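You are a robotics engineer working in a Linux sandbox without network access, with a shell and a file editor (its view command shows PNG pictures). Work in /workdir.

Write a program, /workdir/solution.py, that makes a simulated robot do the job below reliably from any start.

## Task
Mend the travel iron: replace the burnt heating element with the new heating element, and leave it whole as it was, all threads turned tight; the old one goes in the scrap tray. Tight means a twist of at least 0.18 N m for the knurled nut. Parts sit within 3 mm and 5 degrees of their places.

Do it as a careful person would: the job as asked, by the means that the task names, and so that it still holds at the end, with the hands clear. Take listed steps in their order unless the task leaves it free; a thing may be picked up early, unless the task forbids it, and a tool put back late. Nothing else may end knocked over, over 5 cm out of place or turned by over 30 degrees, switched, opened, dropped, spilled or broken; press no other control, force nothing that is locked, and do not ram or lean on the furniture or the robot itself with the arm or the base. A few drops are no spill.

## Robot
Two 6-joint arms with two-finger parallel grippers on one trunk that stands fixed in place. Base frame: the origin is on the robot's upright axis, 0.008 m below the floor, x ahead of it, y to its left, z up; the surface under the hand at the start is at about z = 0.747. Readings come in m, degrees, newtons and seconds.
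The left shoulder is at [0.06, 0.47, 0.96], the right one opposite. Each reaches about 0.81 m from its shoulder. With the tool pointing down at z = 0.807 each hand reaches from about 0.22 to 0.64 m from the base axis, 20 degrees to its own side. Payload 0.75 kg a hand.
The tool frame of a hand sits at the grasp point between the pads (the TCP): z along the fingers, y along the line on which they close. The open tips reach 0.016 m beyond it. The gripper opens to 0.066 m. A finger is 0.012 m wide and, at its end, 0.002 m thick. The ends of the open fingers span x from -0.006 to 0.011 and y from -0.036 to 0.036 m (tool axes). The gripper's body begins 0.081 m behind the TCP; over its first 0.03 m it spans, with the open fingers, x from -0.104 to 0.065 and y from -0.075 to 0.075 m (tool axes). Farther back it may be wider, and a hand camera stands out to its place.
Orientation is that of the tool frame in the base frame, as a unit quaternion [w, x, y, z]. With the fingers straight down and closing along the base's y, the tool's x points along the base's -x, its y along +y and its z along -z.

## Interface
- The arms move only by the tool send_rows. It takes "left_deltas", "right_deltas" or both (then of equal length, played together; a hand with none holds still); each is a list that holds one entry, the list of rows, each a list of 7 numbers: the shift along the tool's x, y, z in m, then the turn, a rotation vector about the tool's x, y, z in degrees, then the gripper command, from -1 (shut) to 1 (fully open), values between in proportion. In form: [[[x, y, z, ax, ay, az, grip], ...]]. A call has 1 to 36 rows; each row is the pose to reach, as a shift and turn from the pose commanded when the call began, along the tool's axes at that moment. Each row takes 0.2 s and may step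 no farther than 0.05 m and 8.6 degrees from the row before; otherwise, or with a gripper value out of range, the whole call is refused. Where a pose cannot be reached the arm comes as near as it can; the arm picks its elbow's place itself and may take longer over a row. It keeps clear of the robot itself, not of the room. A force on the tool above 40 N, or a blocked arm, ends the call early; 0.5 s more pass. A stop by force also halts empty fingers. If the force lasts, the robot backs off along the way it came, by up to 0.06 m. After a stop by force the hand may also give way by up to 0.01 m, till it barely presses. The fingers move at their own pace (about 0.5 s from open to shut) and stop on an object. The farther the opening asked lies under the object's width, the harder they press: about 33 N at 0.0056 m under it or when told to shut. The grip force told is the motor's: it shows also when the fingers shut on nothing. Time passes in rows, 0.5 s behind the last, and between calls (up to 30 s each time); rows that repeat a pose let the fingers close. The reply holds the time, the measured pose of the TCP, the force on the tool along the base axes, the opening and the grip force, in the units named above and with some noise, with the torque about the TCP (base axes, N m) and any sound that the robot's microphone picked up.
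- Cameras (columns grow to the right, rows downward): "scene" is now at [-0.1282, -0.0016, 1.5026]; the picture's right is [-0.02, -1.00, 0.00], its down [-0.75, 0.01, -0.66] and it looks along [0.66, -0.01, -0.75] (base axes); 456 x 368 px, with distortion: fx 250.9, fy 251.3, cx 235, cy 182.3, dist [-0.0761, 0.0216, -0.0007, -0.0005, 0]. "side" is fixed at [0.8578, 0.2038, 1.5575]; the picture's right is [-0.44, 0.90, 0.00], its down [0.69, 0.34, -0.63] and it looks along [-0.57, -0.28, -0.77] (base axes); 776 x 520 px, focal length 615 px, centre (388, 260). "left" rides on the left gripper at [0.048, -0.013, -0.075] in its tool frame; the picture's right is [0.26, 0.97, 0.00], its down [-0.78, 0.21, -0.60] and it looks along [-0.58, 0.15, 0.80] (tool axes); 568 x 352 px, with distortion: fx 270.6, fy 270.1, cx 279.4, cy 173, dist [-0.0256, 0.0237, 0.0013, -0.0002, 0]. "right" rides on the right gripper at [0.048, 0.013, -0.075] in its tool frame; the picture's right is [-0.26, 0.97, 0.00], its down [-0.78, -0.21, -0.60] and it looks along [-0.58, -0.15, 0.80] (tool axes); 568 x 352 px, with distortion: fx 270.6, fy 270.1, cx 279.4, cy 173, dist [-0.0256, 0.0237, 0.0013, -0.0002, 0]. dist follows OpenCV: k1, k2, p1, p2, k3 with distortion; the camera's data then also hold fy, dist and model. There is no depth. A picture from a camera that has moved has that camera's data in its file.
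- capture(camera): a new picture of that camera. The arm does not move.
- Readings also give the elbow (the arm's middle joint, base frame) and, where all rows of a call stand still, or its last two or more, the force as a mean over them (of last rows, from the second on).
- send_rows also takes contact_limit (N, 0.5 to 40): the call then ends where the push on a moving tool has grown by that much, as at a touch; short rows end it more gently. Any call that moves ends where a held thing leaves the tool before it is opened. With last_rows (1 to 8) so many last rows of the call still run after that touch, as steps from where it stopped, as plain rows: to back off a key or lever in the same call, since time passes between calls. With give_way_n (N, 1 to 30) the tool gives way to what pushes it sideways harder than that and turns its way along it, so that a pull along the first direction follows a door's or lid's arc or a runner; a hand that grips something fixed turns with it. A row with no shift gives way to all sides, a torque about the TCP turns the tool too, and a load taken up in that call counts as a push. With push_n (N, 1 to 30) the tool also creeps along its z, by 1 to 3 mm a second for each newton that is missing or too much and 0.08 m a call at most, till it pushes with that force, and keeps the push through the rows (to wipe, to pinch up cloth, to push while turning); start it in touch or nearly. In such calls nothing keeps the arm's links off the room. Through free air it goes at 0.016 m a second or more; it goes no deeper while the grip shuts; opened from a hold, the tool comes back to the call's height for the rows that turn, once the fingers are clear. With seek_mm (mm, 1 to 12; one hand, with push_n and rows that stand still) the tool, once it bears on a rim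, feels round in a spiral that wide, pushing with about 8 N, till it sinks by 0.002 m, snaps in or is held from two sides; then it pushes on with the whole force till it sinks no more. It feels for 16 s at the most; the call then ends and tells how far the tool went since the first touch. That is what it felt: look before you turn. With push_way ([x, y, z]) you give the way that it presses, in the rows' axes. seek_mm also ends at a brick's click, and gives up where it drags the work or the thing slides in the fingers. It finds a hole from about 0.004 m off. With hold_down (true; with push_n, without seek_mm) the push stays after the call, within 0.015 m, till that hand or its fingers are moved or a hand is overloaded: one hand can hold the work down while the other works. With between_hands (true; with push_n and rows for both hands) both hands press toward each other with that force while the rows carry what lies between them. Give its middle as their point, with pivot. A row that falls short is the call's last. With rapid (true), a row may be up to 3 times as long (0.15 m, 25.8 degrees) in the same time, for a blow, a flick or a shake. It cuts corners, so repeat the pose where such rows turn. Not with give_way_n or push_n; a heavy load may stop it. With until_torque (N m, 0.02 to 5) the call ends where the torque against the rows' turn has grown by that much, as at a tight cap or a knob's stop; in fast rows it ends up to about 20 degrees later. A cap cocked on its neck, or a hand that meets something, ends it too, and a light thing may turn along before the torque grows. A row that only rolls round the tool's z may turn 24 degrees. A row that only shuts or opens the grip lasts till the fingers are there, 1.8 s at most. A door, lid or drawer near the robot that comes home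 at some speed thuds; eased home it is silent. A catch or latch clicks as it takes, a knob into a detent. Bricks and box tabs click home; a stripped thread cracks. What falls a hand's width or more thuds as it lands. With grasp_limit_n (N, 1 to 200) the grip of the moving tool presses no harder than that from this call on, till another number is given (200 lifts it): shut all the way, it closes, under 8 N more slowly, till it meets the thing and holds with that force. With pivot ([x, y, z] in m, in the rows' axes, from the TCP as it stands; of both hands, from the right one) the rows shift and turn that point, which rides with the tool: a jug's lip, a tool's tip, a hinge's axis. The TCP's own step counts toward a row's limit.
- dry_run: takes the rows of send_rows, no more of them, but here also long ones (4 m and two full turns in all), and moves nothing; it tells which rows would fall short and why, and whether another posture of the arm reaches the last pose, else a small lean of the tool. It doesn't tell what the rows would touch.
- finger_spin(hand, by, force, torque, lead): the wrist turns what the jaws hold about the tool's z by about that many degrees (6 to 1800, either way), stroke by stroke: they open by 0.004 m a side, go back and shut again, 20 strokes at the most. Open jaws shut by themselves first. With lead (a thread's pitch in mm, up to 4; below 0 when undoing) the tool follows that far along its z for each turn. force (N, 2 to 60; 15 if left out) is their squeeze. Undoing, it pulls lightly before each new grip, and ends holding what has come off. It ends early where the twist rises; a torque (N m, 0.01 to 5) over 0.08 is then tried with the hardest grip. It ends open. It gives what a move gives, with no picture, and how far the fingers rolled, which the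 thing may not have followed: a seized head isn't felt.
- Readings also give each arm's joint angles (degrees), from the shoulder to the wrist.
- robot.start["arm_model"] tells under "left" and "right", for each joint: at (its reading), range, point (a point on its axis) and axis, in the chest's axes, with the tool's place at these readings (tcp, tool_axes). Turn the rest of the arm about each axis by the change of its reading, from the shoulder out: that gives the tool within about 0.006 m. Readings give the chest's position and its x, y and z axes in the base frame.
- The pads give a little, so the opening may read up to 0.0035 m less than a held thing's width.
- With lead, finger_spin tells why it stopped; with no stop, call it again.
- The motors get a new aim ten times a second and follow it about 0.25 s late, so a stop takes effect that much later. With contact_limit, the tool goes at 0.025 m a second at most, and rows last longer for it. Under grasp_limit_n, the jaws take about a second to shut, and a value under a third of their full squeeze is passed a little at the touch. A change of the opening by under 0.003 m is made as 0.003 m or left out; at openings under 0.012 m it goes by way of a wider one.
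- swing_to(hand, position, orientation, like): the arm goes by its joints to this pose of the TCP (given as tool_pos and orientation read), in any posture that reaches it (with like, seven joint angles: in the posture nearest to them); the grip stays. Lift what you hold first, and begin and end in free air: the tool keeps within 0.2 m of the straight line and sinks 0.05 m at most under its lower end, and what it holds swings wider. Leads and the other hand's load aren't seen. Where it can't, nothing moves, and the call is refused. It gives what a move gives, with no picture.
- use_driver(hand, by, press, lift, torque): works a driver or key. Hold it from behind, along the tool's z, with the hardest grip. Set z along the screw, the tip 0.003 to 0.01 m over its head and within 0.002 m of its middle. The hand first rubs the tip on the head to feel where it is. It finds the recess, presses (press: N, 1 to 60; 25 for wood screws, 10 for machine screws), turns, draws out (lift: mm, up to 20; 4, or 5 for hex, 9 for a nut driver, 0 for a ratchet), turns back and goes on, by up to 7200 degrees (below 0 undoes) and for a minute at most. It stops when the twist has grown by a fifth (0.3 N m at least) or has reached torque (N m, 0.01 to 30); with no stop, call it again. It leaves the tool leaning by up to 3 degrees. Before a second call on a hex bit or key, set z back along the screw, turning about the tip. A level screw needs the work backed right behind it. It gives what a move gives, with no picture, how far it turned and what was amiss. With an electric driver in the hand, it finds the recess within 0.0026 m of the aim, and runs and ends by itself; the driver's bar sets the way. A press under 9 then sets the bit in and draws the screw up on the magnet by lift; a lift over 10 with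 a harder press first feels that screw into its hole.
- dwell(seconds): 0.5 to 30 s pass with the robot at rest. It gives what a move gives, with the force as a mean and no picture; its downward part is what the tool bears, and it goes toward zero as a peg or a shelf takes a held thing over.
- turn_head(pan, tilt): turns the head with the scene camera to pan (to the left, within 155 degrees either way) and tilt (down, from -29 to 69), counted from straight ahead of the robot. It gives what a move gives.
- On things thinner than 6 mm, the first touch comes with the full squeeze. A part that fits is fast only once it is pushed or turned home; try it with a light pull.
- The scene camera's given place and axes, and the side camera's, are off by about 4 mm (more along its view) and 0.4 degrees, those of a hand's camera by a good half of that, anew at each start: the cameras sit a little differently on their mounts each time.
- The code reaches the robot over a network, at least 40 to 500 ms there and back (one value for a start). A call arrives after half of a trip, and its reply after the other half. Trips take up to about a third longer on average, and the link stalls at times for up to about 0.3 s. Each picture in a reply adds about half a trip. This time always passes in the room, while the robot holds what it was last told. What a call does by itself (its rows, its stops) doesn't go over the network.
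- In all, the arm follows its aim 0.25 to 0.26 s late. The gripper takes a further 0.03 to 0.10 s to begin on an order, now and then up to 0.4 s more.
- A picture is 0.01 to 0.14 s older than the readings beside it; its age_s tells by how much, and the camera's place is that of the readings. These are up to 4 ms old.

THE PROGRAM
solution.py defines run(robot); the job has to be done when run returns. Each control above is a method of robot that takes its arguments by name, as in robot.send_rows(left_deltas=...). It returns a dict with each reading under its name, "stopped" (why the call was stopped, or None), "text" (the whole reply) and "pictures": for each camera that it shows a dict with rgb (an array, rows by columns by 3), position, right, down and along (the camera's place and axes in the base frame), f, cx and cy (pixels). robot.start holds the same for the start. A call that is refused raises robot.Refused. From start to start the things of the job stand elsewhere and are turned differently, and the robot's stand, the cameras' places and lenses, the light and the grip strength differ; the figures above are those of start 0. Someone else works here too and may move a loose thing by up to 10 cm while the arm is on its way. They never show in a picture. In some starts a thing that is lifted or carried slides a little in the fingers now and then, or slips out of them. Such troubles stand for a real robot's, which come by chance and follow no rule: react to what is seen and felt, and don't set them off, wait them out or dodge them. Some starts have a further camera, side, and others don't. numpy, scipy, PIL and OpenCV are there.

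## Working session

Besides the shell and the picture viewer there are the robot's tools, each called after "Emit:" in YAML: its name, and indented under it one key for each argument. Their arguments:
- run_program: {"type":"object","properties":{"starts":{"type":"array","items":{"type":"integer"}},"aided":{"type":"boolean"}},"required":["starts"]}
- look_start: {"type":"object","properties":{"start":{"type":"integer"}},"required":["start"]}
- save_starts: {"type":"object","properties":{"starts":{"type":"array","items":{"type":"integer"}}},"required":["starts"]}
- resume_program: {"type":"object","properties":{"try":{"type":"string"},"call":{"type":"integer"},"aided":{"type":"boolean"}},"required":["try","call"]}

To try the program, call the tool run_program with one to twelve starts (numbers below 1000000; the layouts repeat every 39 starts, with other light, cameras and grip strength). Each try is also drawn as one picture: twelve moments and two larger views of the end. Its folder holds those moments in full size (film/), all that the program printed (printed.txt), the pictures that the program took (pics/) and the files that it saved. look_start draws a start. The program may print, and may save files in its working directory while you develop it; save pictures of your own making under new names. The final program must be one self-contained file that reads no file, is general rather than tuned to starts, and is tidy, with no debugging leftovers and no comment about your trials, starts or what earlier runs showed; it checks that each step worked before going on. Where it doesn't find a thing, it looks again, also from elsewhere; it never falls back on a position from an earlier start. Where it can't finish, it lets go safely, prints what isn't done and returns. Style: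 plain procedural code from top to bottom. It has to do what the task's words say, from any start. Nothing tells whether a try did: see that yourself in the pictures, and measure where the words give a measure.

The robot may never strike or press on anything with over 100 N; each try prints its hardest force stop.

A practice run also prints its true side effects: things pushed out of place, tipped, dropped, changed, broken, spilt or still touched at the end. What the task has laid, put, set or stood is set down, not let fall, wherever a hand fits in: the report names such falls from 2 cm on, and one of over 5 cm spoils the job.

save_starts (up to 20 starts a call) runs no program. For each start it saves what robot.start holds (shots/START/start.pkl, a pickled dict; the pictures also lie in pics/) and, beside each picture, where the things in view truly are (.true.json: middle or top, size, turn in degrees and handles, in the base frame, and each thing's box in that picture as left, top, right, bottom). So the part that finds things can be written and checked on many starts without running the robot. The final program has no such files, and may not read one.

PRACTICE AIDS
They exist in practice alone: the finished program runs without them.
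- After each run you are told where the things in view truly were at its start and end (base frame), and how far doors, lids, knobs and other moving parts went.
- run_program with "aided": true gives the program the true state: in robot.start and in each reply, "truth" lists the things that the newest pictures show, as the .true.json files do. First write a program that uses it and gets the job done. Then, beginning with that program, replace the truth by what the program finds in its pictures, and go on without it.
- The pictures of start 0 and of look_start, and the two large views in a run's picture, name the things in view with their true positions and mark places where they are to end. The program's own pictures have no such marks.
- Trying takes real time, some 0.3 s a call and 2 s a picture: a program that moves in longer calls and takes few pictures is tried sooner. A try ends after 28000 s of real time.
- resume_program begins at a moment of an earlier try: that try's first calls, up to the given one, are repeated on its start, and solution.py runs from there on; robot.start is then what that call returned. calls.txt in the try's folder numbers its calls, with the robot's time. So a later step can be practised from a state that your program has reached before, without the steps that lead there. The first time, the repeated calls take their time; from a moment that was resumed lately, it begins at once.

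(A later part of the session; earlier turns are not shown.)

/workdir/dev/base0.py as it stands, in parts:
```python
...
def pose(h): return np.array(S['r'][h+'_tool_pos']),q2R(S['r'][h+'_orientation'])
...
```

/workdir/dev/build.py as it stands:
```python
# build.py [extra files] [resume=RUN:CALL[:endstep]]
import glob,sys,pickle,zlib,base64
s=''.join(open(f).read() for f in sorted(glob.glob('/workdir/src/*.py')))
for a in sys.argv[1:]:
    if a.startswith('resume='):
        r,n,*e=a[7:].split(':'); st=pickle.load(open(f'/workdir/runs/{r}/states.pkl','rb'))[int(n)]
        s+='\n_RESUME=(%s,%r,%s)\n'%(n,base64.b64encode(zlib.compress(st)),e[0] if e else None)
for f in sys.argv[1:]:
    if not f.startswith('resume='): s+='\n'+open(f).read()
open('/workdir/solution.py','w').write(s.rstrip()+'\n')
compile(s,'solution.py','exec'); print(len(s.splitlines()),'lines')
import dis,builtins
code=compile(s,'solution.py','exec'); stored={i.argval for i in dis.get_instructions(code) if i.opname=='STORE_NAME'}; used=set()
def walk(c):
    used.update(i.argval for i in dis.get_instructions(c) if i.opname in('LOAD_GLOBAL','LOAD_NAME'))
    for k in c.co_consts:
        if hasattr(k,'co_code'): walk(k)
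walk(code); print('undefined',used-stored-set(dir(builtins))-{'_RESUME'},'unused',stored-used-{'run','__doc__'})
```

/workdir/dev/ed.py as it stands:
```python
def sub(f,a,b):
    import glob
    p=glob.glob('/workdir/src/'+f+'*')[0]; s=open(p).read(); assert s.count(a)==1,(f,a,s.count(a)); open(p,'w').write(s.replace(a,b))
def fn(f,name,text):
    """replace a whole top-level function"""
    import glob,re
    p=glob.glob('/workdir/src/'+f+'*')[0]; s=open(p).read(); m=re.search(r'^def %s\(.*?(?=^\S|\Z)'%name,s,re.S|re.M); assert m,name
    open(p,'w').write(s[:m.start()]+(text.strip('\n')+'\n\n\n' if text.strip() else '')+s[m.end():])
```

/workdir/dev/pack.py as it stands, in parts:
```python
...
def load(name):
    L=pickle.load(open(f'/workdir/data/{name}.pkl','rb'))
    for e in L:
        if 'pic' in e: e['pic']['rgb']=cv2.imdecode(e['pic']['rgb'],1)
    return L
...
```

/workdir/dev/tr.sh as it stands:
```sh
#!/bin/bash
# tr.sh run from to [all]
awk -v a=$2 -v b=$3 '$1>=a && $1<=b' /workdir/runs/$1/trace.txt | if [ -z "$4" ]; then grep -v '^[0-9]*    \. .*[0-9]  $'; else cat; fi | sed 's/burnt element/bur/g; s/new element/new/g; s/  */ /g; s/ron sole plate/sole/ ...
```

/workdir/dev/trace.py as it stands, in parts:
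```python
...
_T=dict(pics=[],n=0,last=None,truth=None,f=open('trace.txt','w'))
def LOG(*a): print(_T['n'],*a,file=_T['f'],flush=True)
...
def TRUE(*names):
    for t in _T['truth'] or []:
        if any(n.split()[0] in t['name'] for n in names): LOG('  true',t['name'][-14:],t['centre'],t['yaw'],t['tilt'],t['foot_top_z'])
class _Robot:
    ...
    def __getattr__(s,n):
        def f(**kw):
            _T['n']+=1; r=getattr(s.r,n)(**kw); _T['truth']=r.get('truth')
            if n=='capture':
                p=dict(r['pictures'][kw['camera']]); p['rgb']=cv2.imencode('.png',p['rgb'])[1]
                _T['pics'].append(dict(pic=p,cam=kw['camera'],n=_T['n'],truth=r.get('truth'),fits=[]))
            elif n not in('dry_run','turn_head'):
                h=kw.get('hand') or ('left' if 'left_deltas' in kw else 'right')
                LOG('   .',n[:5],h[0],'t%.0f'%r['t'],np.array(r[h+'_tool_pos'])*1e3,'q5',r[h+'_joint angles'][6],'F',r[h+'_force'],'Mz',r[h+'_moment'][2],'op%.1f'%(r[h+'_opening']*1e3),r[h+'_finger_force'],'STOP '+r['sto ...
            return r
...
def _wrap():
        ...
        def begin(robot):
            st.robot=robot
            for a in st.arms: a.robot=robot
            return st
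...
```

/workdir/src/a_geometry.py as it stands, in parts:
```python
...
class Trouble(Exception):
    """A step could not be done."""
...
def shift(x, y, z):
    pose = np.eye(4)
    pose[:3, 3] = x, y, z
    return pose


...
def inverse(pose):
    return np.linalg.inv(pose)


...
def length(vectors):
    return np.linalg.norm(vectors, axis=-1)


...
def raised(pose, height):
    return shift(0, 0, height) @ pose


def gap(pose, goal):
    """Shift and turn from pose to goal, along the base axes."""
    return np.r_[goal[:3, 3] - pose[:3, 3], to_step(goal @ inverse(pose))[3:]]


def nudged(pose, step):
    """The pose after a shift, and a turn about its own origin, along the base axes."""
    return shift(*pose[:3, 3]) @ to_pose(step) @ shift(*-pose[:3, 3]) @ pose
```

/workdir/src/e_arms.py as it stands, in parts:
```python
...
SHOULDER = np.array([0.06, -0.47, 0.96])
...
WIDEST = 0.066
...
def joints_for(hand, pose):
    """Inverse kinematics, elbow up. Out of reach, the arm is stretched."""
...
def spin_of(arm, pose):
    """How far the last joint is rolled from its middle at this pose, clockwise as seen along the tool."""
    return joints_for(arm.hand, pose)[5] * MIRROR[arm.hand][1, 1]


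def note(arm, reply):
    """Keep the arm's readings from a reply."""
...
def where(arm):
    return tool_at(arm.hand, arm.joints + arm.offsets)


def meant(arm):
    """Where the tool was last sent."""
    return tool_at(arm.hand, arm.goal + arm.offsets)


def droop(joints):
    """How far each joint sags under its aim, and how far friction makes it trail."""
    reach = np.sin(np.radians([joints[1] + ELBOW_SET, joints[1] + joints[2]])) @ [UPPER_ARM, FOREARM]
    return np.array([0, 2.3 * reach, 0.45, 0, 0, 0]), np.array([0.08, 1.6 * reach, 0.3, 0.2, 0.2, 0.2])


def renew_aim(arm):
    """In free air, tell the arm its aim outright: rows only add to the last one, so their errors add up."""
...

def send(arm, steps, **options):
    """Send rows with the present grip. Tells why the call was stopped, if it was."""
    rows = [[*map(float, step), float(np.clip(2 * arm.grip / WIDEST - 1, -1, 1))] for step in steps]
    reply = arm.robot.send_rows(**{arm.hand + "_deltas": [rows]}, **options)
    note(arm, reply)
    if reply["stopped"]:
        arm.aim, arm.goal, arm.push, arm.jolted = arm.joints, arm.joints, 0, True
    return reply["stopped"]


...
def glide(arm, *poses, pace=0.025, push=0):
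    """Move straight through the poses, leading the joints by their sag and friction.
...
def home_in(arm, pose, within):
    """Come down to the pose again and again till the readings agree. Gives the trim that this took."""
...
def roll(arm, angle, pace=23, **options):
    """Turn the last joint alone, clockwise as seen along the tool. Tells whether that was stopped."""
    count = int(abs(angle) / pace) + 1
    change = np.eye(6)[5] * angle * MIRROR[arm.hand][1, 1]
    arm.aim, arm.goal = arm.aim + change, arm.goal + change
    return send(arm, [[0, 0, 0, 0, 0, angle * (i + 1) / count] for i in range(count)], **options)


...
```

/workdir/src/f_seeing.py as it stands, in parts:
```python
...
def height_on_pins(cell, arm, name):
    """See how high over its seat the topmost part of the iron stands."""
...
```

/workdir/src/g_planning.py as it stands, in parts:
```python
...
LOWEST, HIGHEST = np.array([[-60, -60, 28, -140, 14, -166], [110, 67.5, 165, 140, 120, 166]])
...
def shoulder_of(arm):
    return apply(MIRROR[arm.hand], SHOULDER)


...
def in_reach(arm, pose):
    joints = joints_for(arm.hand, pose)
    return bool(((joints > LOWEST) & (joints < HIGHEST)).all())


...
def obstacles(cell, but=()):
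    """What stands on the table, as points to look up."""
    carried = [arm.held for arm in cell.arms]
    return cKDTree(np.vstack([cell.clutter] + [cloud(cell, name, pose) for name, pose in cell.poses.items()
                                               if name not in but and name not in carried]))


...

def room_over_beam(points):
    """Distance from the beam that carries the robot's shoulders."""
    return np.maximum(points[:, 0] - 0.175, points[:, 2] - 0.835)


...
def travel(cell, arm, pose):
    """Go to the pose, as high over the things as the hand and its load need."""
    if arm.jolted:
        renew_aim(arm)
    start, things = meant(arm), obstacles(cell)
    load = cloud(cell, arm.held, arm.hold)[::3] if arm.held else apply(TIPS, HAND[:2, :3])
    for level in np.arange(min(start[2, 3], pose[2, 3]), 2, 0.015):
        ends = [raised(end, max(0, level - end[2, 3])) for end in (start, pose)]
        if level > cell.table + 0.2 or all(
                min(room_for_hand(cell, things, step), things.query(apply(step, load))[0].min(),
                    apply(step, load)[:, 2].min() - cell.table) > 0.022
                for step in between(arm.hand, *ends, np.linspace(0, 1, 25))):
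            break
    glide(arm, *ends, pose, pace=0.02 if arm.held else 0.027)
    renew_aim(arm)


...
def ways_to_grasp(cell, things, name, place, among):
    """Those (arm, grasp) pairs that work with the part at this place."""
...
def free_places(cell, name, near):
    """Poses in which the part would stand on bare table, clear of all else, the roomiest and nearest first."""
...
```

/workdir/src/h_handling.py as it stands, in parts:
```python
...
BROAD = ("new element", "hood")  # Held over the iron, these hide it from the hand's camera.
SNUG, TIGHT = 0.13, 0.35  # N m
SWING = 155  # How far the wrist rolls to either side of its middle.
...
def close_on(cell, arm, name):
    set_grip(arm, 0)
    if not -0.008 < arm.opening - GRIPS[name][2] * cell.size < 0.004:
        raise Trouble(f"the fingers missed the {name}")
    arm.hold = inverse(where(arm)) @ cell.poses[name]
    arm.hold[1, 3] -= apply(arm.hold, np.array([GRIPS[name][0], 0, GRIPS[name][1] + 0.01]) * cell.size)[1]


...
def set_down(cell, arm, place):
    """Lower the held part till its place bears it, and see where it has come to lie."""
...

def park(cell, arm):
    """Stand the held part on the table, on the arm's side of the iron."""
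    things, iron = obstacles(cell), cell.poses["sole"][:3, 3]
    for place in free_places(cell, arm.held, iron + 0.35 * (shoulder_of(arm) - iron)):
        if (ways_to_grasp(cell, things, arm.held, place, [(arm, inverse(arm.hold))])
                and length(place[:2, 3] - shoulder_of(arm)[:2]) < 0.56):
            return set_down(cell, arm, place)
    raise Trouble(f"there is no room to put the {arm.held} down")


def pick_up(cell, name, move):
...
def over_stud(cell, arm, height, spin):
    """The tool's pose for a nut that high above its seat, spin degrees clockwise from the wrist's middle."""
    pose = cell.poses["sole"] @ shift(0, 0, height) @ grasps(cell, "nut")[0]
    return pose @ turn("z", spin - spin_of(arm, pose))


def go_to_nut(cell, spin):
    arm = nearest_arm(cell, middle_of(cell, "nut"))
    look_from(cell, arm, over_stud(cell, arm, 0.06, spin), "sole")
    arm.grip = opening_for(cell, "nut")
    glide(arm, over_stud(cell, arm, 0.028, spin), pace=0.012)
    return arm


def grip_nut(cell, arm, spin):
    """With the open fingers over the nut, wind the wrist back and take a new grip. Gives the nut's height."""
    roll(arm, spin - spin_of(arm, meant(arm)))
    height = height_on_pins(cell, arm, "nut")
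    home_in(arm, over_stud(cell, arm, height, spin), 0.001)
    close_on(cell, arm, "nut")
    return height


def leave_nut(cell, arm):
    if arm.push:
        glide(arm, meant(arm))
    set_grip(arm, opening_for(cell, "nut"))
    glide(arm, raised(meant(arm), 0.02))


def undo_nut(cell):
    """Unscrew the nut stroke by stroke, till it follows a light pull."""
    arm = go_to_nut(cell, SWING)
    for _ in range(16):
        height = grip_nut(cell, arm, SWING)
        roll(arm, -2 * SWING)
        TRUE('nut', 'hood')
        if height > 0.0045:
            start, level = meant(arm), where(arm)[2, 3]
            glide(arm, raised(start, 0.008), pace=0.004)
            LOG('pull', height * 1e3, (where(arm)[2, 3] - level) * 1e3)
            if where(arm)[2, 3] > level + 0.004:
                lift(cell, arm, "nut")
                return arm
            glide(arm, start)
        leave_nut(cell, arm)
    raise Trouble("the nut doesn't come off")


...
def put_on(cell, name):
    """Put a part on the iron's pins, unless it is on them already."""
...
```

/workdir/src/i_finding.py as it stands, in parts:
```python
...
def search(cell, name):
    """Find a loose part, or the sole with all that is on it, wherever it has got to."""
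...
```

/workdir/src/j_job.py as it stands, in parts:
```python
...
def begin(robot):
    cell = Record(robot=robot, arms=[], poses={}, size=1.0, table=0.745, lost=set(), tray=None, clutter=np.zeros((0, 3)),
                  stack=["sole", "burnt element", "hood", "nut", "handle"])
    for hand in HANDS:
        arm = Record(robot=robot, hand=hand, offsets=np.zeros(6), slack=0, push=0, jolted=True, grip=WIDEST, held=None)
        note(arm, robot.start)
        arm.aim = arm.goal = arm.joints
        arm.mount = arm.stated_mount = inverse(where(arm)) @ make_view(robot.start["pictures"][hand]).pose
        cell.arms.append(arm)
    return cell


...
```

```bash
cd /workdir && dev/tr.sh 025_start17 420 700 | grep -E "height|STOP|HEARD|STEP|home_in" | cut -c1-110; python3 - <<'E'
import re
L=open('/workdir/runs/025_start17/trace.txt').read().split('\n'); i=[k for k,l in enumerate(L) if 'check_tight' in l][0]; o=[]
for l in L[i-14:]:
    m=re.search(r'^(\d+) .* ([\d.]+) ?\] q5 (\S+) F .*, (\S+)\] Mz (\S+) op(\S+)(.*)',l)
    if m: o.append('%s z%s q%s Fz%s M%s'%m.groups()[:5]+(' H' if 'HEARD' in l else ''))
    m=re.search(r'true.*(nut|hood) \[.*?\] (\S+)',l)
    if m and o: o[-1]+=' %s%s'%(m[1][0],m[2][:-2])
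print(' | '.join(o))
E
```

```text
422 height 6.004993282386573 4.414270962812328
430 home_in miss [ 0.3 -0.2 -0.7 0.1 -0. -0.3] trim [-0.2 0.7 -0.6 0.1 0.1 0.1] q [ 55.8 35.3 86.9 -1. 58.8 15
433 height 5.900543910833167 4.4034812382320325
442 home_in miss [-0.1 0.8 -0.8 -0. -0.1 0. ] trim [ 0.5 -0.1 0.1 0.1 0. -0.1] q [ 55.9 35.6 86.5 -0.9 59. 152
445 height 5.354268881300861 3.5532202761927865
451 home_in miss [-0.2 0.4 -1. 0.2 0.3 0.3] trim [0. 0. 0. 0. 0. 0.] q [ 56. 35.3 87.1 -1.2 58.2 152.8]
454 height 4.528044330684544 3.01512081145934
460 home_in miss [-0.3 0.4 -0.9 0.1 0.1 0.5] trim [0. 0. 0. 0. 0. 0.] q [ 55.9 35.5 86.9 -1. 58.4 152.4]
463 height 3.7671308997972996 1.5585542244242885
472 home_in miss [-0.7 -0.6 0.1 -0.1 -0. 0.4] trim [-0.8 0.6 -1.1 0.2 0.1 0. ] q [ 55.9 35.6 87.1 -1.1 58.3 15
475 height 3.0805322409469538 1.0585080174242423
488 home_in miss [-0.7 0.4 0.7 0.3 0.1 0. ] trim [-0.7 -0.2 -1. -0. 0.1 0.1] q [ 55.9 35.4 87.8 -0.9 57.5 152.
491 height 2.2003444508688075 0.17267090596832096
499 home_in miss [ 0.1 0.3 0.4 -0.1 -0. -0.2] trim [-0.3 0.4 -1.4 0. 0.2 0.1] q [ 56.1 35.5 87.7 -1.1 57.8 153
502 . l t1193 [322.5 83.2 804.4] q5 67.6 F [-2.2, 1.8, 0.3] Mz -0.16 op23.5 31.3 STOP stopped in row 11 (left 
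502 height 1.289767069674097 0.469797850641579
510 home_in miss [-0. -0.4 -0.5 0.3 0.2 -0. ] trim [-3.8 4.4 -8.7 1.1 0.8 -0.8] q [ 56. 35.1 88.4 -1.1 57.1 15
513 height 0.8210252248753713 -3.5977751090499472
521 home_in miss [-0.3 0.6 -1.1 -0. 0. 0. ] trim [-3.5 3.9 -8.7 1. 0.8 -0.7] q [ 56. 35.2 88.1 -1.1 57.6 152.9
524 . l t1237 [324.6 82.8 805.1] q5 146.4 F [-1.8, 2.7, -1.8] Mz -0.13 op23.2 33.5 STOP stopped in row 3 (left
524 height 0.6894971253840199 -0.3138355494190642
533 home_in miss [ 0.8 0.4 -0.5 0.2 -0.1 -0.1] trim [-3.4 3.2 -9. 0.9 0.7 -0.9] q [ 56. 35. 88.7 -0.9 57.1 153
536 . l t1259 [324.1 84.5 801.8] q5 144.9 F [-1.2, 2.4, 2.9] Mz -0.04 op23.5 32.9 STOP stopped in row 12 (left
536 height 0.5415974978428828 -2.771322193886178
541 STEP 11 check_tight nut
552 home_in miss [-0.6 -0.3 -0.1 -0. 0.2 -0.1] trim [-0.8 0.9 -0.9 0.1 0.1 0. ] q [55.9 34.8 89.3 -1.3 56.7 -1
632 . l t1374 [326.9 94.4 801.1] q5 -35.7 F [-1.7, 3.3, 4.4] Mz 0.01 op0.0 25.8 STOP stopped in row 1 (left ha
533 z805.5 q153.0 Fz4.3 M0.02 | 534 z805.1 q153.0 Fz4.6 M-0.07 | 535 z805. q152.8 Fz20.0 M-0.07 | 536 z801.8 q144.9 Fz2.9 M-0.04 h-78 n29 | 537 z801.8 q145.5 Fz0.6 M0.05 | 538 z828.9 q145.9 Fz-5.7 M-0.04 | 539 z829.3 q145.9 Fz-5.1 M0.06 | 540 z896.8 q145.9 Fz-5.3 M0.05 | 541 z896.8 q145.9 Fz-6.0 M0.07 | 542 z897.4 q145.5 Fz-1.5 M0.02 | 543 z864.9 q10.8 Fz2.5 M0.05 | 544 z862.8 q-2.0 Fz2.2 M-0.03 | 545 z862.8 q-2.1 Fz2.3 M-0.05 | 547 z834. q-2.3 Fz3.3 M-0.01 | 548 z834. q-2.3 Fz3.3 M-0.01 | 550 z806.1 q-2.3 Fz3.8 M-0.02 | 551 z804.1 q-2.2 Fz3.3 M0.02 | 552 z804.7 q-2.0 Fz3.3 M0.08 | 553 z804.5 q-2.0 Fz7.2 M0.05 | 554 z804.1 q-1.9 Fz20.2 M0.07 h-78 n29 | 555 z804. q-1.9 Fz20.5 M0.14 | 556 z803.9 q-2.0 Fz20.2 M0.15 h-78 n29 | 557 z803.6 q-2.8 Fz19.4 M0.17 | 558 z803.3 q-3.0 Fz20.2 M0.18 h-78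 n29 | 559 z802.9 q-3.9 Fz19.6 M0.17 | 560 z802.8 q-4.1 Fz19.7 M0.15 h-79 n29 | 561 z802.7 q-4.8 Fz19.2 M0.28 | 562 z802.6 q-4.9 Fz19.5 M0.22 h-79 n29 | 563 z802.2 q-6.0 Fz18.4 M0.18 | 564 z801.9 q-6.2 Fz18.8 M0.09 h-79 n29 | 565 z801.7 q-6.9 Fz19.8 M0.17 | 566 z801.4 q-7.2 Fz20.3 M0.16 h-79 n29 | 567 z801.5 q-7.7 Fz19.8 M0.17 | 568 z801.5 q-7.8 Fz18.8 M0.18 h-79 n29 | 569 z801.5 q-8.1 Fz17.8 M0.29 | 570 z801.5 q-8.2 Fz18.0 M0.24 h-79 n29 | 571 z801.5 q-8.4 Fz19.0 M0.1 n29 | 572 z801.5 q-8.3 Fz24.4 M-0.04 n29 | 573 z801.5 q-8.1 Fz24.8 M-0.36 n29 | 574 z801.5 q-7.8 Fz22.4 M-0.52 n29 | 575 z801.1 q-3.3 Fz19.9 M0.02 n29 | 576 z801.1 q-2.2 Fz23.8 M-0.26 n29 | 577 z801.1 q-1.1 Fz23.7 M-0.27 n29 | 578 z801.1 q0.3 Fz22.1 M-0.29 n29 | 579 z801.2 q2.1 Fz22.7 M-0.21 n30 | 580 z801.2 q3.4 Fz23.5 M-0.25 n30 | 581 z801.2 q4.9 Fz22.9 M-0.25 n30 | 582 z801.2 q5.7 Fz21.0 M-0.34 n30 | 583 z801.2 q7.8 Fz22.0 M-0.27 n30 | 584 z801.3 q9.3 Fz22.9 M-0.25 n30 | 585 z801.3 q10.5 Fz25.1 M-0.24 n30 | 586 z801.3 q12.0 Fz22.6 M-0.32 n30 | 587 z801.3 q13.3 Fz20.5 M-0.32 n31 | 588 z801.3 q14.5 Fz20.3 M-0.38 n31 | 589 z801.3 q15.9 Fz22.5 M-0.4 n31 | 590 z801.3 q17.5 Fz24.0 M-0.4 n33 | 591 z801.3 q19.0 Fz23.4 M-0.33 n34 | 592 z801.3 q20.4 Fz20.6 M-0.35 n35 h-78 | 593 z801.3 q20.7 Fz21.1 M-0.1 n36 | 594 z801.3 q20.7 Fz23.3 M0.09 n36 | 595 z801.2 q20.6 Fz24.1 M0.3 n36 | 596 z801.2 q19.8 Fz24.3 M0.35 n35 | 597 z801.2 q18.6 Fz23.3 M0.43 n34 | 598 z801.2 q17.1 Fz23.5 M0.43 n33 | 599 z801.2 q15.4 Fz24.2 M0.45 n32 | 600 z801.2 q14.4 Fz24.8 M0.58 n32 | 601 z801.2 q13.0 Fz25.0 M0.58 n31 | 602 z801.2 q11.6 Fz25.9 M0.59 n31 | 603 z801.2 q10.5 Fz26.3 M0.61 n30 | 604 z801.2 q9.1 Fz24.9 M0.69 n29 | 605 z801.2 q6.6 Fz24.4 M0.47 n27 | 606 z800.9 q5.0 Fz23.2 M0.44 n27 | 607 z800.9 q3.4 Fz23.0 M0.51 n27 | 608 z800.9 q1.7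 Fz23.5 M0.46 n26 | 609 z801.1 q-1.1 Fz22.4 M0.29 n26 | 610 z801. q-2.2 Fz27.2 M0.35 n26 | 611 z801. q-3.3 Fz26.7 M0.35 n26 | 612 z801.2 q-5.6 Fz27.8 M0.23 n26 | 613 z801.3 q-7.0 Fz23.4 M0.31 n25 | 614 z801. q-9.8 Fz27.1 M0.07 n25 | 615 z801. q-11.2 Fz26.6 M0.04 n25 | 616 z801.4 q-12.9 Fz25.2 M0.06 n25 | 617 z801.4 q-13.5 Fz26.9 M0.17 n25 | 618 z801.4 q-14.4 Fz25.9 M0.34 n25 | 619 z801.2 q-16.7 Fz27.3 M0.23 n25 | 620 z801.2 q-17.4 Fz26.2 M0.29 n25 | 621 z801.2 q-19.2 Fz28.4 M0.19 n25 | 622 z801.2 q-20.6 Fz24.2 M0.23 n25 | 623 z801.2 q-21.6 Fz25.0 M0.32 n25 | 624 z801.2 q-23.1 Fz25.6 M0.27 n25 | 625 z801.2 q-24.7 Fz27.7 M0.35 n25 | 626 z801.2 q-25.3 Fz27.5 M0.44 n24 | 627 z801.2 q-26.9 Fz28.7 M0.41 n24 | 628 z801.2 q-27.9 Fz27.4 M0.5 n24 | 629 z801.4 q-30.5 Fz28.5 M0.32 n24 | 630 z801.4 q-31.5 Fz30.2 M0.45 n24 | 631 z801.2 q-35.8 Fz21.5 M0.01 n28 | 632 z801.1 q-35.7 Fz4.4 M0.01 n28 | 633 z801.1 q-37.2 Fz2.4 M-0.01 n28 | 634 z801.1 q-38.7 Fz1.8 M-0.04 n28 | 635 z801.2 q-40.2 Fz-0.4 M-0.02 n28 | 636 z801.2 q-41.7 Fz1.2 M-0.04 n28 | 637 z801.2 q-43.2 Fz0.6 M-0.02 n28 h-74 | 638 z801.4 q-43.1 Fz0.2 M0.03 | 639 z830.4 q-43.3 Fz-4.8 M-0.05 | 640 z831.4 q-43.4 Fz-4.5 M0.02 | 641 z898.2 q-43.4 Fz-6.0 M0.01 | 642 z898.2 q-43.4 Fz-5.4 M-0.03 | 643 z898.1 q-43.4 Fz-2.0 M-0.02 | 644 z1025.3 q-1.6 Fz-4.5 M-0.01 | 645 z1025.7 q-1.6 Fz-3.3 M-0.02 | 646 z1026.1 q-1.6 Fz-4.2 M0.05
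```

```bash
cd /workdir && dev/tr.sh 025_start17 327 346 all | grep " \. " | cut -c1-90; ls runs/025_start17
```

```text
327 . l t777 [296.2 220.7 878.1] q5 3.3 F [5.5, -6.5, -1.6] Mz -0.1 op65.8 0.1 
328 . l t784 [240.5 466.3 877.6] q5 132.4 F [7.1, -0.4, -2.6] Mz -0.01 op65.8 0.1 
329 . l t788 [226.1 530.3 825.7] q5 157.3 F [0.8, 0.1, 5.2] Mz 0.05 op65.8 0.2 
332 . l t791 [226. 530.2 824.7] q5 157.3 F [0.1, 0.6, 3.9] Mz 0.0 op43.7 0.0 
333 . l t792 [226. 530.2 824.7] q5 157.3 F [-0.2, 0.5, 4.5] Mz 0.04 op43.7 0.0 
334 . l t794 [226. 530.2 824.7] q5 157.3 F [1.4, 0.4, 4.6] Mz 0.01 op43.7 0.0 
335 . l t795 [226. 530.2 824.7] q5 157.3 F [0.3, -0.8, 4.3] Mz 0.01 op43.7 0.0 
336 . l t797 [226. 530.2 824.7] q5 157.3 F [0.9, 0.0, 4.9] Mz 0.0 op43.7 0.1 
337 . l t798 [226. 530.2 824.7] q5 157.3 F [1.2, 0.3, 4.5] Mz 0.02 op43.7 0.1 
338 . l t800 [224. 529.2 824.3] q5 155.8 F [-0.1, -0.2, 3.8] Mz -0.08 op43.7 0.0 
339 . l t802 [223.5 530. 825.2] q5 155.0 F [-1.0, -1.5, 3.7] Mz -0.07 op43.7 0.1 
340 . l t804 [225.3 530.9 825.3] q5 155.2 F [-1.1, -1.1, 4.6] Mz -0.07 op43.7 0.3 
341 . l t806 [223.2 530.1 825.2] q5 154.8 F [-2.6, -1.6, 3.1] Mz -0.03 op43.7 0.1 
342 . l t807 [223.9 529.7 825.1] q5 154.6 F [-2.7, -1.2, 2.4] Mz -0.05 op43.7 0.0 
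343 . l t809 [224.9 530.6 825.7] q5 154.7 F [-2.8, -0.5, 2.4] Mz 0.05 op43.7 0.1 
344 . l t811 [225. 531.8 826.2] q5 154.0 F [-1.1, -0.8, 4.4] Mz -0.04 op43.7 0.0 
345 . l t812 [225.1 532.2 826. ] q5 153.9 F [-0.3, -0.6, 4.3] Mz -0.09 op43.7 0.0 
346 . l t813 [226. 532.9 826. ] q5 153.4 F [1.4, -0.1, 4.3] Mz -0.07 op63.8 0.2 
calls.txt
film
film.png
log.pkl
pics
printed.txt
solution.py
states.pkl
trace.txt
```

```bash
cd /workdir && dev/tr.sh 025_start17 488 540 | grep -E "true" | cut -c1-80 | paste - - | cut -c1-150; python3 - <<'E'
import sys; sys.path.insert(0,'dev')
from ed import *
sub('e','arm.aim, arm.goal, arm.push, arm.jolted = arm.joints, arm.joints, 0, True','arm.aim, arm.goal, arm.push, arm.jolted = arm.joints - droop(arm.joints)[0], arm.joints, 0, True')
import pickle
L=pickle.load(open('runs/025_start17/log.pkl','rb')); print([t for t in L[-1]['truth'] if 'nut' in t['name']])
E
cat > dev/x_undo.py <<'E'
def check_tight(cell,name):
    arm=go_to_nut(cell,0); grip_nut(cell,arm,0); TRUE('nut','hood'); roll(arm,-60,4); TRUE('nut','hood'); leave_nut(cell,arm)
    for off,push,n in((0.0035,0,32),(0.0035,6,14),(0,6,12),(0.0035,11,12)):
        roll(arm,-spin_of(arm,meant(arm))); h=height_on_pins(cell,arm,'nut'); LOG('CASE',off,push)
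        home_in(arm,over_stud(cell,arm,h,0)@shift(-off,0,0),0.0007); close_on(cell,arm,'nut'); glide(arm,meant(arm),push=push); TRUE('nut','hood')
        for i in range(n):
            arm.aim,arm.goal=arm.aim-np.eye(6)[5]*3,arm.goal-np.eye(6)[5]*3
            send(arm,[[0,0,0,0,0,a] for a in(1,2,3,3,3,3)]); TRUE('nut','hood')
        leave_nut(cell,arm)
STEPS=STEPS[:11]+(('check',check_tight,'nut'),)
E
cat > dev/torq.py <<'E'
import re,sys
L=open('/workdir/runs/%s/trace.txt'%sys.argv[1]).read().split('\n'); o=[]
for l in L:
    if 'CASE' in l: o.append('\n'+l+' n')
    m=re.search(r'^(\d+) .* ([\d.]+) ?\] q5 (\S+) F .*, (\S+)\] Mz (\S+) op(\S+)(.*)',l)
    if m: o.append('z%.0f q%.0f M%s'%(float(m[2])-800,float(m[3]),m[5])+(' H' if 'HEARD' in l else ''))
    m=re.search(r'true.*(nut|hood) \[.*?\] (\S+)',l)
    if m and o: o[-1]+=' %s%s'%(m[1][0],m[2][:-2])
print('|'.join(x for x in o if ' n' in x))
E
python3 dev/build.py dev/x_undo.py dev/trace.py resume=025_start17:541
```

```text
491 true avel iron hood [0.327, 0.064, 0.773] -78.0 0 [0.756, 0.791]	491 true knurled nut [0.323, 0.081, 0.793] 133.0 0 [0.787, 0.8]
502 true avel iron hood [0.327, 0.064, 0.773] -78.0 0 [0.756, 0.791]	502 true knurled nut [0.323, 0.081, 0.793] 42.0 0 [0.786, 0.8]
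513 true avel iron hood [0.326, 0.064, 0.773] -79.0 0 [0.756, 0.79]	513 true knurled nut [0.323, 0.081, 0.793] 30.0 0 [0.786, 0.8]
524 true avel iron hood [0.326, 0.065, 0.773] -79.0 0 [0.756, 0.79]	524 true knurled nut [0.322, 0.082, 0.793] 29.0 0 [0.786, 0.8]
536 true avel iron hood [0.325, 0.065, 0.773] -78.0 0 [0.756, 0.79]	536 true knurled nut [0.322, 0.082, 0.793] 29.0 0 [0.786, 0.8]
[{'name': 'knurled nut', 'centre': [0.322, 0.082, 0.793], 'size': [0.026, 0.026, 0.013], 'yaw': 29.0, 'tilt': 0, 'foot_top_z': [0.786, 0.8]}]
1564 lines
undefined set() unused set()
```

Emit:
resume_program:
  try: "025_start17"
  call: 541
  aided: true

```text
start 17: the program crashed; ended at 1361 s after 38 calls; force stops 1, the hardest at 41 N; side effects: none; picture: runs/026_start17/film.png
truly, at the start (base frame, m): travel iron sole plate middle [0.331, 0.058, 0.773], turned -77.0 degrees; new heating element middle [0.376, -0.245, 0.764], turned -40.0 degrees; travel iron hood middle [0.331, 0.058, 0.773], turned -77.0 degrees; knurled nut middle [0.327, 0.075, 0.795], turned 12.0 degrees; travel iron handle middle [0.328, 0.071, 0.819], turned -77.0 degrees; scrap top [0.336, 0.315, 0.75], turned -81.0 degrees; scrap tray middle [0.336, 0.315, 0.751], turned -81.0 degrees; spares tray middle [0.345, -0.219, 0.751], turned -94.0 degrees
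truly, at the end (base frame, m): travel iron sole plate middle [0.338, 0.038, 0.773], turned -85.0 degrees; travel iron hood middle [0.338, 0.038, 0.773], turned -86.0 degrees; knurled nut middle [0.24, 0.502, 0.751], turned 36.0 degrees; travel iron handle middle [0.446, 0.199, 0.777], turned 81.0 degrees; burnt heating element middle [0.335, 0.312, 0.757], turned -81.0 degrees; scrap top [0.336, 0.315, 0.75], turned -81.0 degrees; scrap tray middle [0.336, 0.315, 0.751], turned -81.0 degrees; spares tray middle [0.345, -0.218, 0.751], turned -94.0 degrees
While check: the sole is not where it was
While check: the nut is not on the iron
Traceback (most recent call last):
  File "solution.py", line 1560, in run
    try: o(_Robot(robot))
         ~^^^^^^^^^^^^^^^
  File "solution.py", line 1463, in run
    if not persist(cell, *step):
           ~~~~~~~^^^^^^^^^^^^^
  File "solution.py", line 1453, in persist
    step(cell, name)
    ~~~~^^^^^^^^^^^^
  File "solution.py", line 1545, in f
    try: return o(cell,name)
                ~^^^^^^^^^^^
  File "solution.py", line 1479, in check_tight
    arm=go_to_nut(cell,0); grip_nut(cell,arm,0); TRUE('nut','hood'); roll(arm,-60,4); TRUE('nut','hood'); leave_nut(cell,arm)
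                           ~~~~~~~~^^^^^^^^^^^^
  File "solution.py", line 1065, in grip_nut
    height = height_on_pins(cell, arm, "nut")
  File "solution.py", line 642, in height_on_pins
    cell.stack.remove(name)
    ~~~~~~~~~~~~~~~~~^^^^^^
ValueError: list.remove(x): x not in list
```

```bash
cd /workdir && python3 dev/torq.py 026_start17; tail -2 runs/025_start17/calls.txt;  head -2 runs/025_start17/calls.txt
```

```text
643 1396.3 s send_rows
644 1397.3 s swing_to
1 0.9 s swing_to
2 7.1 s send_rows
```

```bash
cd /workdir && python3 - <<'E'
import sys; sys.path.insert(0,'dev')
from ed import *
fn('e','home_in','''
def check_arrival(arm, pose, within):
    """Where the arm falls short of a pose, that pose is not planned for again."""
    if length(gap(where(arm), pose)[:3]) > within:
        arm.barred.append(joints_for(arm.hand, pose))
        arm.jolted = True
        raise Trouble(f"the {arm.hand} arm can't get to {pose[:3, 3].round(2)}")


def home_in(arm, pose, within):
    """Come down to the pose again and again till the readings agree. Gives the trim that this took."""
    trim = np.zeros(6)
    for attempt in range(12):
        glide(arm, raised(nudged(pose, trim), 0.012), nudged(pose, trim), pace=0.005)
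        check_arrival(arm, nudged(pose, trim), 0.015)
        miss = gap(where(arm), pose)
        if length(miss[:2]) < within and abs(miss[2]) < 0.002:
            break
        trim += miss / (1.3 + 0.6 * attempt)
    return trim
''')
sub('e','''        arm.jolted = True
        raise''','''        halt_here(arm)
        raise''')
sub('e','''        arm.aim, arm.goal, arm.push, arm.jolted = arm.joints - droop(arm.joints)[0], arm.joints, 0, True
''','''        halt_here(arm)
''')
sub('e','def send(','''def halt_here(arm):
    arm.aim, arm.goal, arm.push, arm.jolted = arm.joints - droop(arm.joints)[0], arm.joints, 0, True


def send(''')
sub('g','''    renew_aim(arm)


''','''    renew_aim(arm)
    check_arrival(arm, pose, 0.02)


''')
sub('g','''    return bool(((joints > LOWEST) & (joints < HIGHEST)).all())''','''    return ((joints > LOWEST) & (joints < HIGHEST)).all() and all(length(joints - bad) > 20 for bad in arm.barred)''')
fn('g','room_over_beam','''
def room_from_robot(points):
    """Distance from the beam that carries the robot's shoulders, and from their columns."""
    columns = np.hypot(points[:, 0] - SHOULDER[0], np.abs(points[:, 1]) + SHOULDER[1]) - 0.09
    return np.minimum(np.maximum(points[:, 0] - 0.175, points[:, 2] - 0.835), columns)
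''')
s=open('src/g_planning.py').read().replace('room_over_beam','room_from_robot'); open('src/g_planning.py','w').write(s)
sub('j','''offsets=np.zeros(6), slack=0, push=0, jolted=True, grip=WIDEST, held=None)
        note(arm, robot.start)
        arm.aim = arm.goal = arm.joints
''','''offsets=np.zeros(6), slack=0, grip=WIDEST, held=None, barred=[])
        note(arm, robot.start)
        halt_here(arm)
''')
fn('h','park','''
def park(cell, arm):
    """Stand the held part on the table, well within the arm's reach."""
    things, iron = obstacles(cell), cell.poses["sole"][:3, 3]
    for place in free_places(cell, arm.held, (iron + shoulder_of(arm) + [0.33, 0, 0]) / 2):
        if (0.23 < length(place[:2, 3] - shoulder_of(arm)[:2]) < 0.56
                and ways_to_grasp(cell, things, arm.held, place, [(arm, inverse(arm.hold))])):
            return set_down(cell, arm, place)
    raise Trouble(f"there is no room to put the {arm.held} down")
''')
sub('h','''    glide(arm, raised(meant(arm), 0.02))
''','''    glide(arm, raised(meant(arm), 0.02))
    renew_aim(arm)
''')
s=open('dev/trace.py').read()
s=s.replace("_T['n']+=1; r=getattr(s.r,n)(**kw);","\n            try: r=getattr(s.r,n)(**kw)\n            except s.Refused as e: LOG('REFUSED',n,e); raise\n            _T['n']+=1;")
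open('dev/trace.py','w').write(s)
E
cat > dev/x_undo.py <<'E'
def check_tight(cell,name):
    arm=go_to_nut(cell,-SWING)
    for _ in range(20):
        height = grip_nut(cell, arm, -SWING)
        glide(arm, meant(arm), push=4)
        stopped = roll(arm, 2 * SWING, 9 if height<.003 else 23, until_torque=0.1)
        LOG('height',height*1e3); TRUE('nut','hood')
        if stopped: break
        leave_nut(cell,arm)
    roll(arm,-45,4); TRUE('nut','hood'); leave_nut(cell,arm)
    for off,push,n in((0,0,26),(0.0035,0,10),(0,6,10),(0.0035,6,12),(0.0035,11,12)):
        roll(arm,-spin_of(arm,meant(arm))); h=height_on_pins(cell,arm,'nut'); LOG('CASE',off,push)
        home_in(arm,over_stud(cell,arm,h,0)@shift(-off,0,0),0.0007); close_on(cell,arm,'nut'); glide(arm,meant(arm),push=push); TRUE('nut','hood')
        for i in range(n):
            arm.aim,arm.goal=arm.aim-np.eye(6)[5]*3,arm.goal-np.eye(6)[5]*3
            if send(arm,[[0,0,0,0,0,a] for a in(1,2,3,3,3,3)]): break
            TRUE('nut','hood')
        leave_nut(cell,arm)
STEPS=STEPS[:10]+(('check',check_tight,'nut'),)
E
python3 - <<'E'
s=open('/workdir/dev/trace.py').read()
s=s.replace("for a in st.arms: a.robot=robot","for a in st.arms: a.robot=robot; a.barred=getattr(a,'barred',[])")
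open('/workdir/dev/trace.py','w').write(s)
E
python3 dev/build.py dev/x_undo.py dev/trace.py resume=022_start17:279
```

```text
1592 lines
undefined set() unused set()
```

Emit:
resume_program:
  try: "022_start17"
  call: 279
  aided: true

```text
start 17: the program ran to its end; ended at 1172 s after 266 calls; force stops 0; side effects: none; picture: runs/027_start17/film.png
truly, at the start (base frame, m): travel iron sole plate middle [0.331, 0.058, 0.773], turned -77.0 degrees; new heating element middle [0.376, -0.245, 0.764], turned -40.0 degrees; travel iron hood middle [0.331, 0.058, 0.773], turned -77.0 degrees; knurled nut middle [0.327, 0.075, 0.795], turned 12.0 degrees; travel iron handle middle [0.328, 0.071, 0.819], turned -77.0 degrees; scrap top [0.336, 0.315, 0.75], turned -81.0 degrees; scrap tray middle [0.336, 0.315, 0.751], turned -81.0 degrees; spares tray middle [0.345, -0.219, 0.751], turned -94.0 degrees
truly, at the end (base frame, m): travel iron sole plate middle [0.33, 0.057, 0.773], turned -93.0 degrees; travel iron hood middle [0.33, 0.057, 0.773], turned -93.0 degrees; knurled nut middle [0.331, 0.075, 0.793], turned -27.0 degrees; travel iron handle middle [0.446, 0.199, 0.777], turned 81.0 degrees; burnt heating element middle [0.335, 0.312, 0.757], turned -81.0 degrees; scrap top [0.336, 0.315, 0.75], turned -81.0 degrees; small orange t-shirt middle [0.559, 0.652, 0.779], its own corners (two of the hem, then the upper outer ends) [[0.476, 0.639, 0.751], [0.544, 0.655, 0.75], [0.601, 0.546, 0.749], [0.504, 0.727, 0.749]], the middle of its top edge [0.635, 0.623, 0.753], 20% lying open; scrap tray middle [0.336, 0.315, 0.751], turned -81.0 degrees; ironing tub middle [0.643, 0.637, 0.782], turned -92.0 degrees
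The iron is mended.
```

```bash
cd /workdir && python3 dev/torq.py 027_start17
```

```text
z24 q153 M-0.01 h-77 n41|z14 q153 M0.01 h-77 n36|z69 q-156 M0.04 h-78 n87|z11 q-156 M-0.03 h-78 n132|z10 q-157 M0.04 h-79 n178|z10 q-156 M0.06 h-79 n-134|z9 q-156 M0.1 h-79 n-88|z8 q-156 M0.08 h-80 n-41|z7 q-156 M0.1 h-80 n4|z7 q-157 M-0.05 h-80 n52|z6 q-156 M0.04 h-81 n100|z5 q61 M-0.21 h-80 n8|z5 q107 M-0.09 h-80 n54|
416 CASE 0 0 n|z5 q-2 M-0.02 h-80 n54|z5 q-5 M0.09 h-80 n52|z5 q-8 M0.09 h-80 n49|z5 q-11 M0.01 h-80 n46|z5 q-14 M0.02 h-80 n43|z5 q-17 M0.0 h-80 n40|z5 q-20 M0.0 h-80 n37|z5 q-23 M-0.02 h-80 n34|z5 q-25 M0.11 h-80 n32|z5 q-29 M-0.02 h-80 n29|z5 q-32 M0.0 h-80 n26|z5 q-34 M0.06 h-80 n23|z5 q-38 M-0.02 h-80 n20|z5 q-40 M0.05 h-80 n17|z5 q-44 M0.07 h-80 n14|z5 q-46 M0.11 h-80 n12|z5 q-49 M0.07 h-80 n9|z5 q-52 M0.23 h-80 n8|z5 q-54 M0.27 h-80 n5|z5 q-57 M0.29 h-80 n3|z5 q-60 M0.31 h-81 n1|z5 q-63 M0.37 h-81 n-2|z5 q-66 M0.38 h-82 n-4|z5 q-68 M0.42 h-83 n-6|z5 q-71 M0.48 h-83 n-9|z5 q-74 M0.43 h-85 n-11|z5 q-78 M0.27 h-88 n-15|
457 CASE 0.0035 0 n|z4 q-2 M0.08 h-88 n-15|z4 q-3 M0.33 h-89 n-15|z4 q-6 M0.3 h-89 n-17|z4 q-9 M0.29 h-89 n-17|z4 q-12 M0.23 h-89 n-17|z4 q-16 M0.22 h-89 n-17|z4 q-19 M0.13 h-89 n-17|z4 q-22 M0.09 h-89 n-17|z4 q-26 M0.01 h-89 n-17|z4 q-29 M0.04 h-89 n-17|z4 q-31 M0.24 h-89 n-17|
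475 CASE 0 6 n|z2 q-2 M0.1 h-90 n-17|z2 q-3 M0.36 h-90 n-18|z1 q-6 M0.38 h-90 n-18|z1 q-9 M0.4 h-90 n-19|z1 q-13 M0.23 h-90 n-20|z1 q-16 M0.11 h-90 n-20|z1 q-20 M0.07 h-90 n-20|z1 q-22 M0.14 h-90 n-20|z1 q-25 M0.16 h-90 n-20|z1 q-28 M0.24 h-90 n-20|z1 q-30 M0.26 h-90 n-21|
497 CASE 0.0035 6 n|z4 q-2 M0.04 h-91 n-22|z4 q-3 M0.39 h-91 n-22|z4 q-6 M0.45 h-91 n-22|z3 q-9 M0.41 h-91 n-23|z3 q-12 M0.36 h-91 n-23|z2 q-16 M0.2 h-91 n-23|z2 q-19 M0.26 h-91 n-23|z2 q-23 M0.09 h-91 n-23|z2 q-25 M0.17 h-91 n-23|z1 q-29 M0.06 h-91 n-23|z1 q-32 M0.05 h-91 n-23|z1 q-35 M0.09 h-91 n-23|z1 q-37 M0.14 h-91 n-23|
518 CASE 0.0035 11 n|z4 q-2 M0.11 h-91 n-23|z4 q-3 M0.36 h-91 n-23|z3 q-6 M0.4 h-91 n-24|z3 q-9 M0.42 h-91 n-24|z2 q-12 M0.35 h-91 n-25|z2 q-15 M0.32 h-91 n-25|z1 q-19 M0.15 h-91 n-25|z1 q-21 M0.29 h-91 n-25|z1 q-24 M0.25 h-91 n-25|z1 q-28 M0.24 h-91 n-25|z1 q-31 M0.13 h-91 n-25|z1 q-34 M0.09 h-91 n-25|z1 q-36 M0.23 h-91 n-25
```

```bash
cd /workdir && sed -n 1,20p dev/offline.py; python3 - <<'E'
import sys; sys.path.insert(0,'dev')
import glob,json,numpy as np
o=[]
for d in glob.glob('shots/*'):
    T={}
    for f in glob.glob(d+'/pics/*.true.json'):
        j=json.load(open(f)); j=j if isinstance(j,list) else j.get('things',j)
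        for t in j: T[t['name']]=t
    try: n,h,s=T['knurled nut'],T['travel iron hood'],T['travel iron sole plate']
    except KeyError: continue
    k=(s['size'][0]+s['size'][1])/0.27
    z=((n['centre'][2]+sum(n['foot_top_z']))/3-(h['centre'][2]+sum(h['foot_top_z']))/3-0.0195*k)*1e3
    o.append((int((n['yaw']-s['yaw'])%360),round(z,1),int(d[6:])))
print(sorted(o))
E
```

```text
import sys; sys.path.insert(0,'/workdir/dev')
import lib
from lib import *
G=vars(lib)
def truth_of(s):
    T={}
    for f in glob.glob(f'/workdir/shots/{s}/pics/*.true.json'):
        d=json.load(open(f)); d=d if isinstance(d,list) else d.get('things',d)
        for t in d: T[t['name']]=t
    return T
def make_cell(s):
    T=truth_of(s); P,k=true_poses(list(T.values()))
    cell=Record(robot=None,arms=[],poses={},size=k,table=T['travel iron sole plate']['foot_top_z'][0],stack=["sole","burnt element","hood","nut","handle"])
    for n in cell.stack: cell.poses[n]=P['sole']
    cell.poses['new element']=P['new element']
    for h in HANDS:
        home = MIRROR[h] @ shift(0.3, -0.58, 1.03) @ turn("z", -25) @ DOWN @ MIRROR[h]; q=joints_for(h,home)
        st=pickle.load(open(f'/workdir/shots/{s}/start.pkl','rb'))
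        a=Record(hand=h,offsets=np.zeros(6),grip=WIDEST,held=None,jolted=False); note(a,st); a.mount=inverse(where(a))@make_view(st['pictures'][h]).pose
        a.joints=a.goal=a.aim=q; a.slack=np.zeros(6); a.push=0; a.heard='pop'; cell.arms.append(a)
[(0, -0.6, 10), (0, -0.4, 36), (0, -0.3, 20), (0, -0.2, 13), (0, -0.1, 6), (0, -0.1, 21), (0, -0.1, 27), (0, -0.1, 45), (0, -0.1, 1002), (0, 0.0, 18), (0, 0.1, 1), (0, 0.1, 40), (0, 0.2, 23), (0, 0.2, 25), (0, 0.2, 1000), (0, 0.3, 9), (26, 0.7, 22), (42, 1.7, 26), (42, 1.7, 1001), (74, 1.5, 37), (81, 0.8, 34), (85, 0.2, 2), (85, 0.2, 41), (85, 0.2, 50000), (89, 2.4, 17), (89, 2.4, 56), (89, 2.4, 95), (93, 1.0, 0), (93, 1.0, 39), (93, 1.0, 78), (93, 1.0, 999999), (109, 1.3, 31), (116, 1.2, 14), (122, 1.2, 24), (125, 0.3, 4), (125, 0.3, 43), (125, 0.3, 50002), (126, 1.6, 5), (126, 1.6, 44), (126, 1.6, 50003), (149, -0.1, 28), (149, -0.1, 1003), (151, 0.2, 11), (172, 0.2, 16), (184, 0.4, 15), (186, 1.2, 35), (214, 0.4, 38), (220, 1.7, 8), (231, 1.9, 19), (241, 1.8, 29), (261, 0.5, 12), (270, 0.9, 7), (270, 0.9, 46), (287, 0.7, 30), (289, 1.7, 3), (289, 1.7, 42), (289, 1.7, 50001), (290, 1.7, 33), (347, 1.3, 32)]
```

```bash
cd /workdir && python3 - <<'E'
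import sys; sys.path.insert(0,'dev')
from ed import *
sub('h','''    close_on(cell, arm, "nut")
    return height''','''    close_on(cell, arm, "nut")
    glide(arm, meant(arm), push=4)
    return height''')
sub('h','''    for _ in range(16):
        height = grip_nut(cell, arm, SWING)
        roll(arm, -2 * SWING)
''','''    for stroke in range(16):
        height = grip_nut(cell, arm, SWING)
        if stroke:
            roll(arm, -2 * SWING)
        else:
            LOG('CASE undo', height * 1e3)
            for i in range(12):
                roll(arm, -3, 1)
                TRUE('nut', 'hood')
''')
fn('h','tighten','''
def wring(arm):
    """Turn the snug nut on by small steps, till it is well tight or the pads slide. Gives the highest torque."""
    torques = [0]
    for _ in range(22):
        roll(arm, 2, 1)
        TRUE('nut', 'hood')
        torques.append(arm.moment[2])
        if min(torques[-2:]) > TIGHT + 0.06:
            break
    return np.convolve(torques, [0.5, 0.5]).max()


def tighten(cell, name):
    """Run the nut down and turn it tight. Where it binds before it is down, turn it back."""
    put_on(cell, name)
    arm, snug = go_to_nut(cell, -SWING), False
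    for _ in range(20):
        down = grip_nut(cell, arm, -SWING) < 0.003
        torque = 0
        if snug and down:
            LOG('CASE wring')
            torque = wring(arm)
        else:
            snug = bool(roll(arm, 2 * SWING, 9 if down else 23, until_torque=SNUG))
            TRUE(name, 'hood')
        if snug and not down:
            roll(arm, -SWING - spin_of(arm, meant(arm)))
        leave_nut(cell, arm)
        if torque > TIGHT:
            return print(f"The nut is tight: {torque:.2f} N m at the wrist.")
    raise Trouble("the nut doesn't get tight")
''')
sub('h','SNUG, TIGHT = 0.13, 0.35  # N m','SNUG, TIGHT = 0.11, 0.27  # N m; tight is 0.18 and a margin for the friction in the wrist.')
E
python3 dev/build.py dev/trace.py
```

```text
1586 lines
undefined set() unused set()
```

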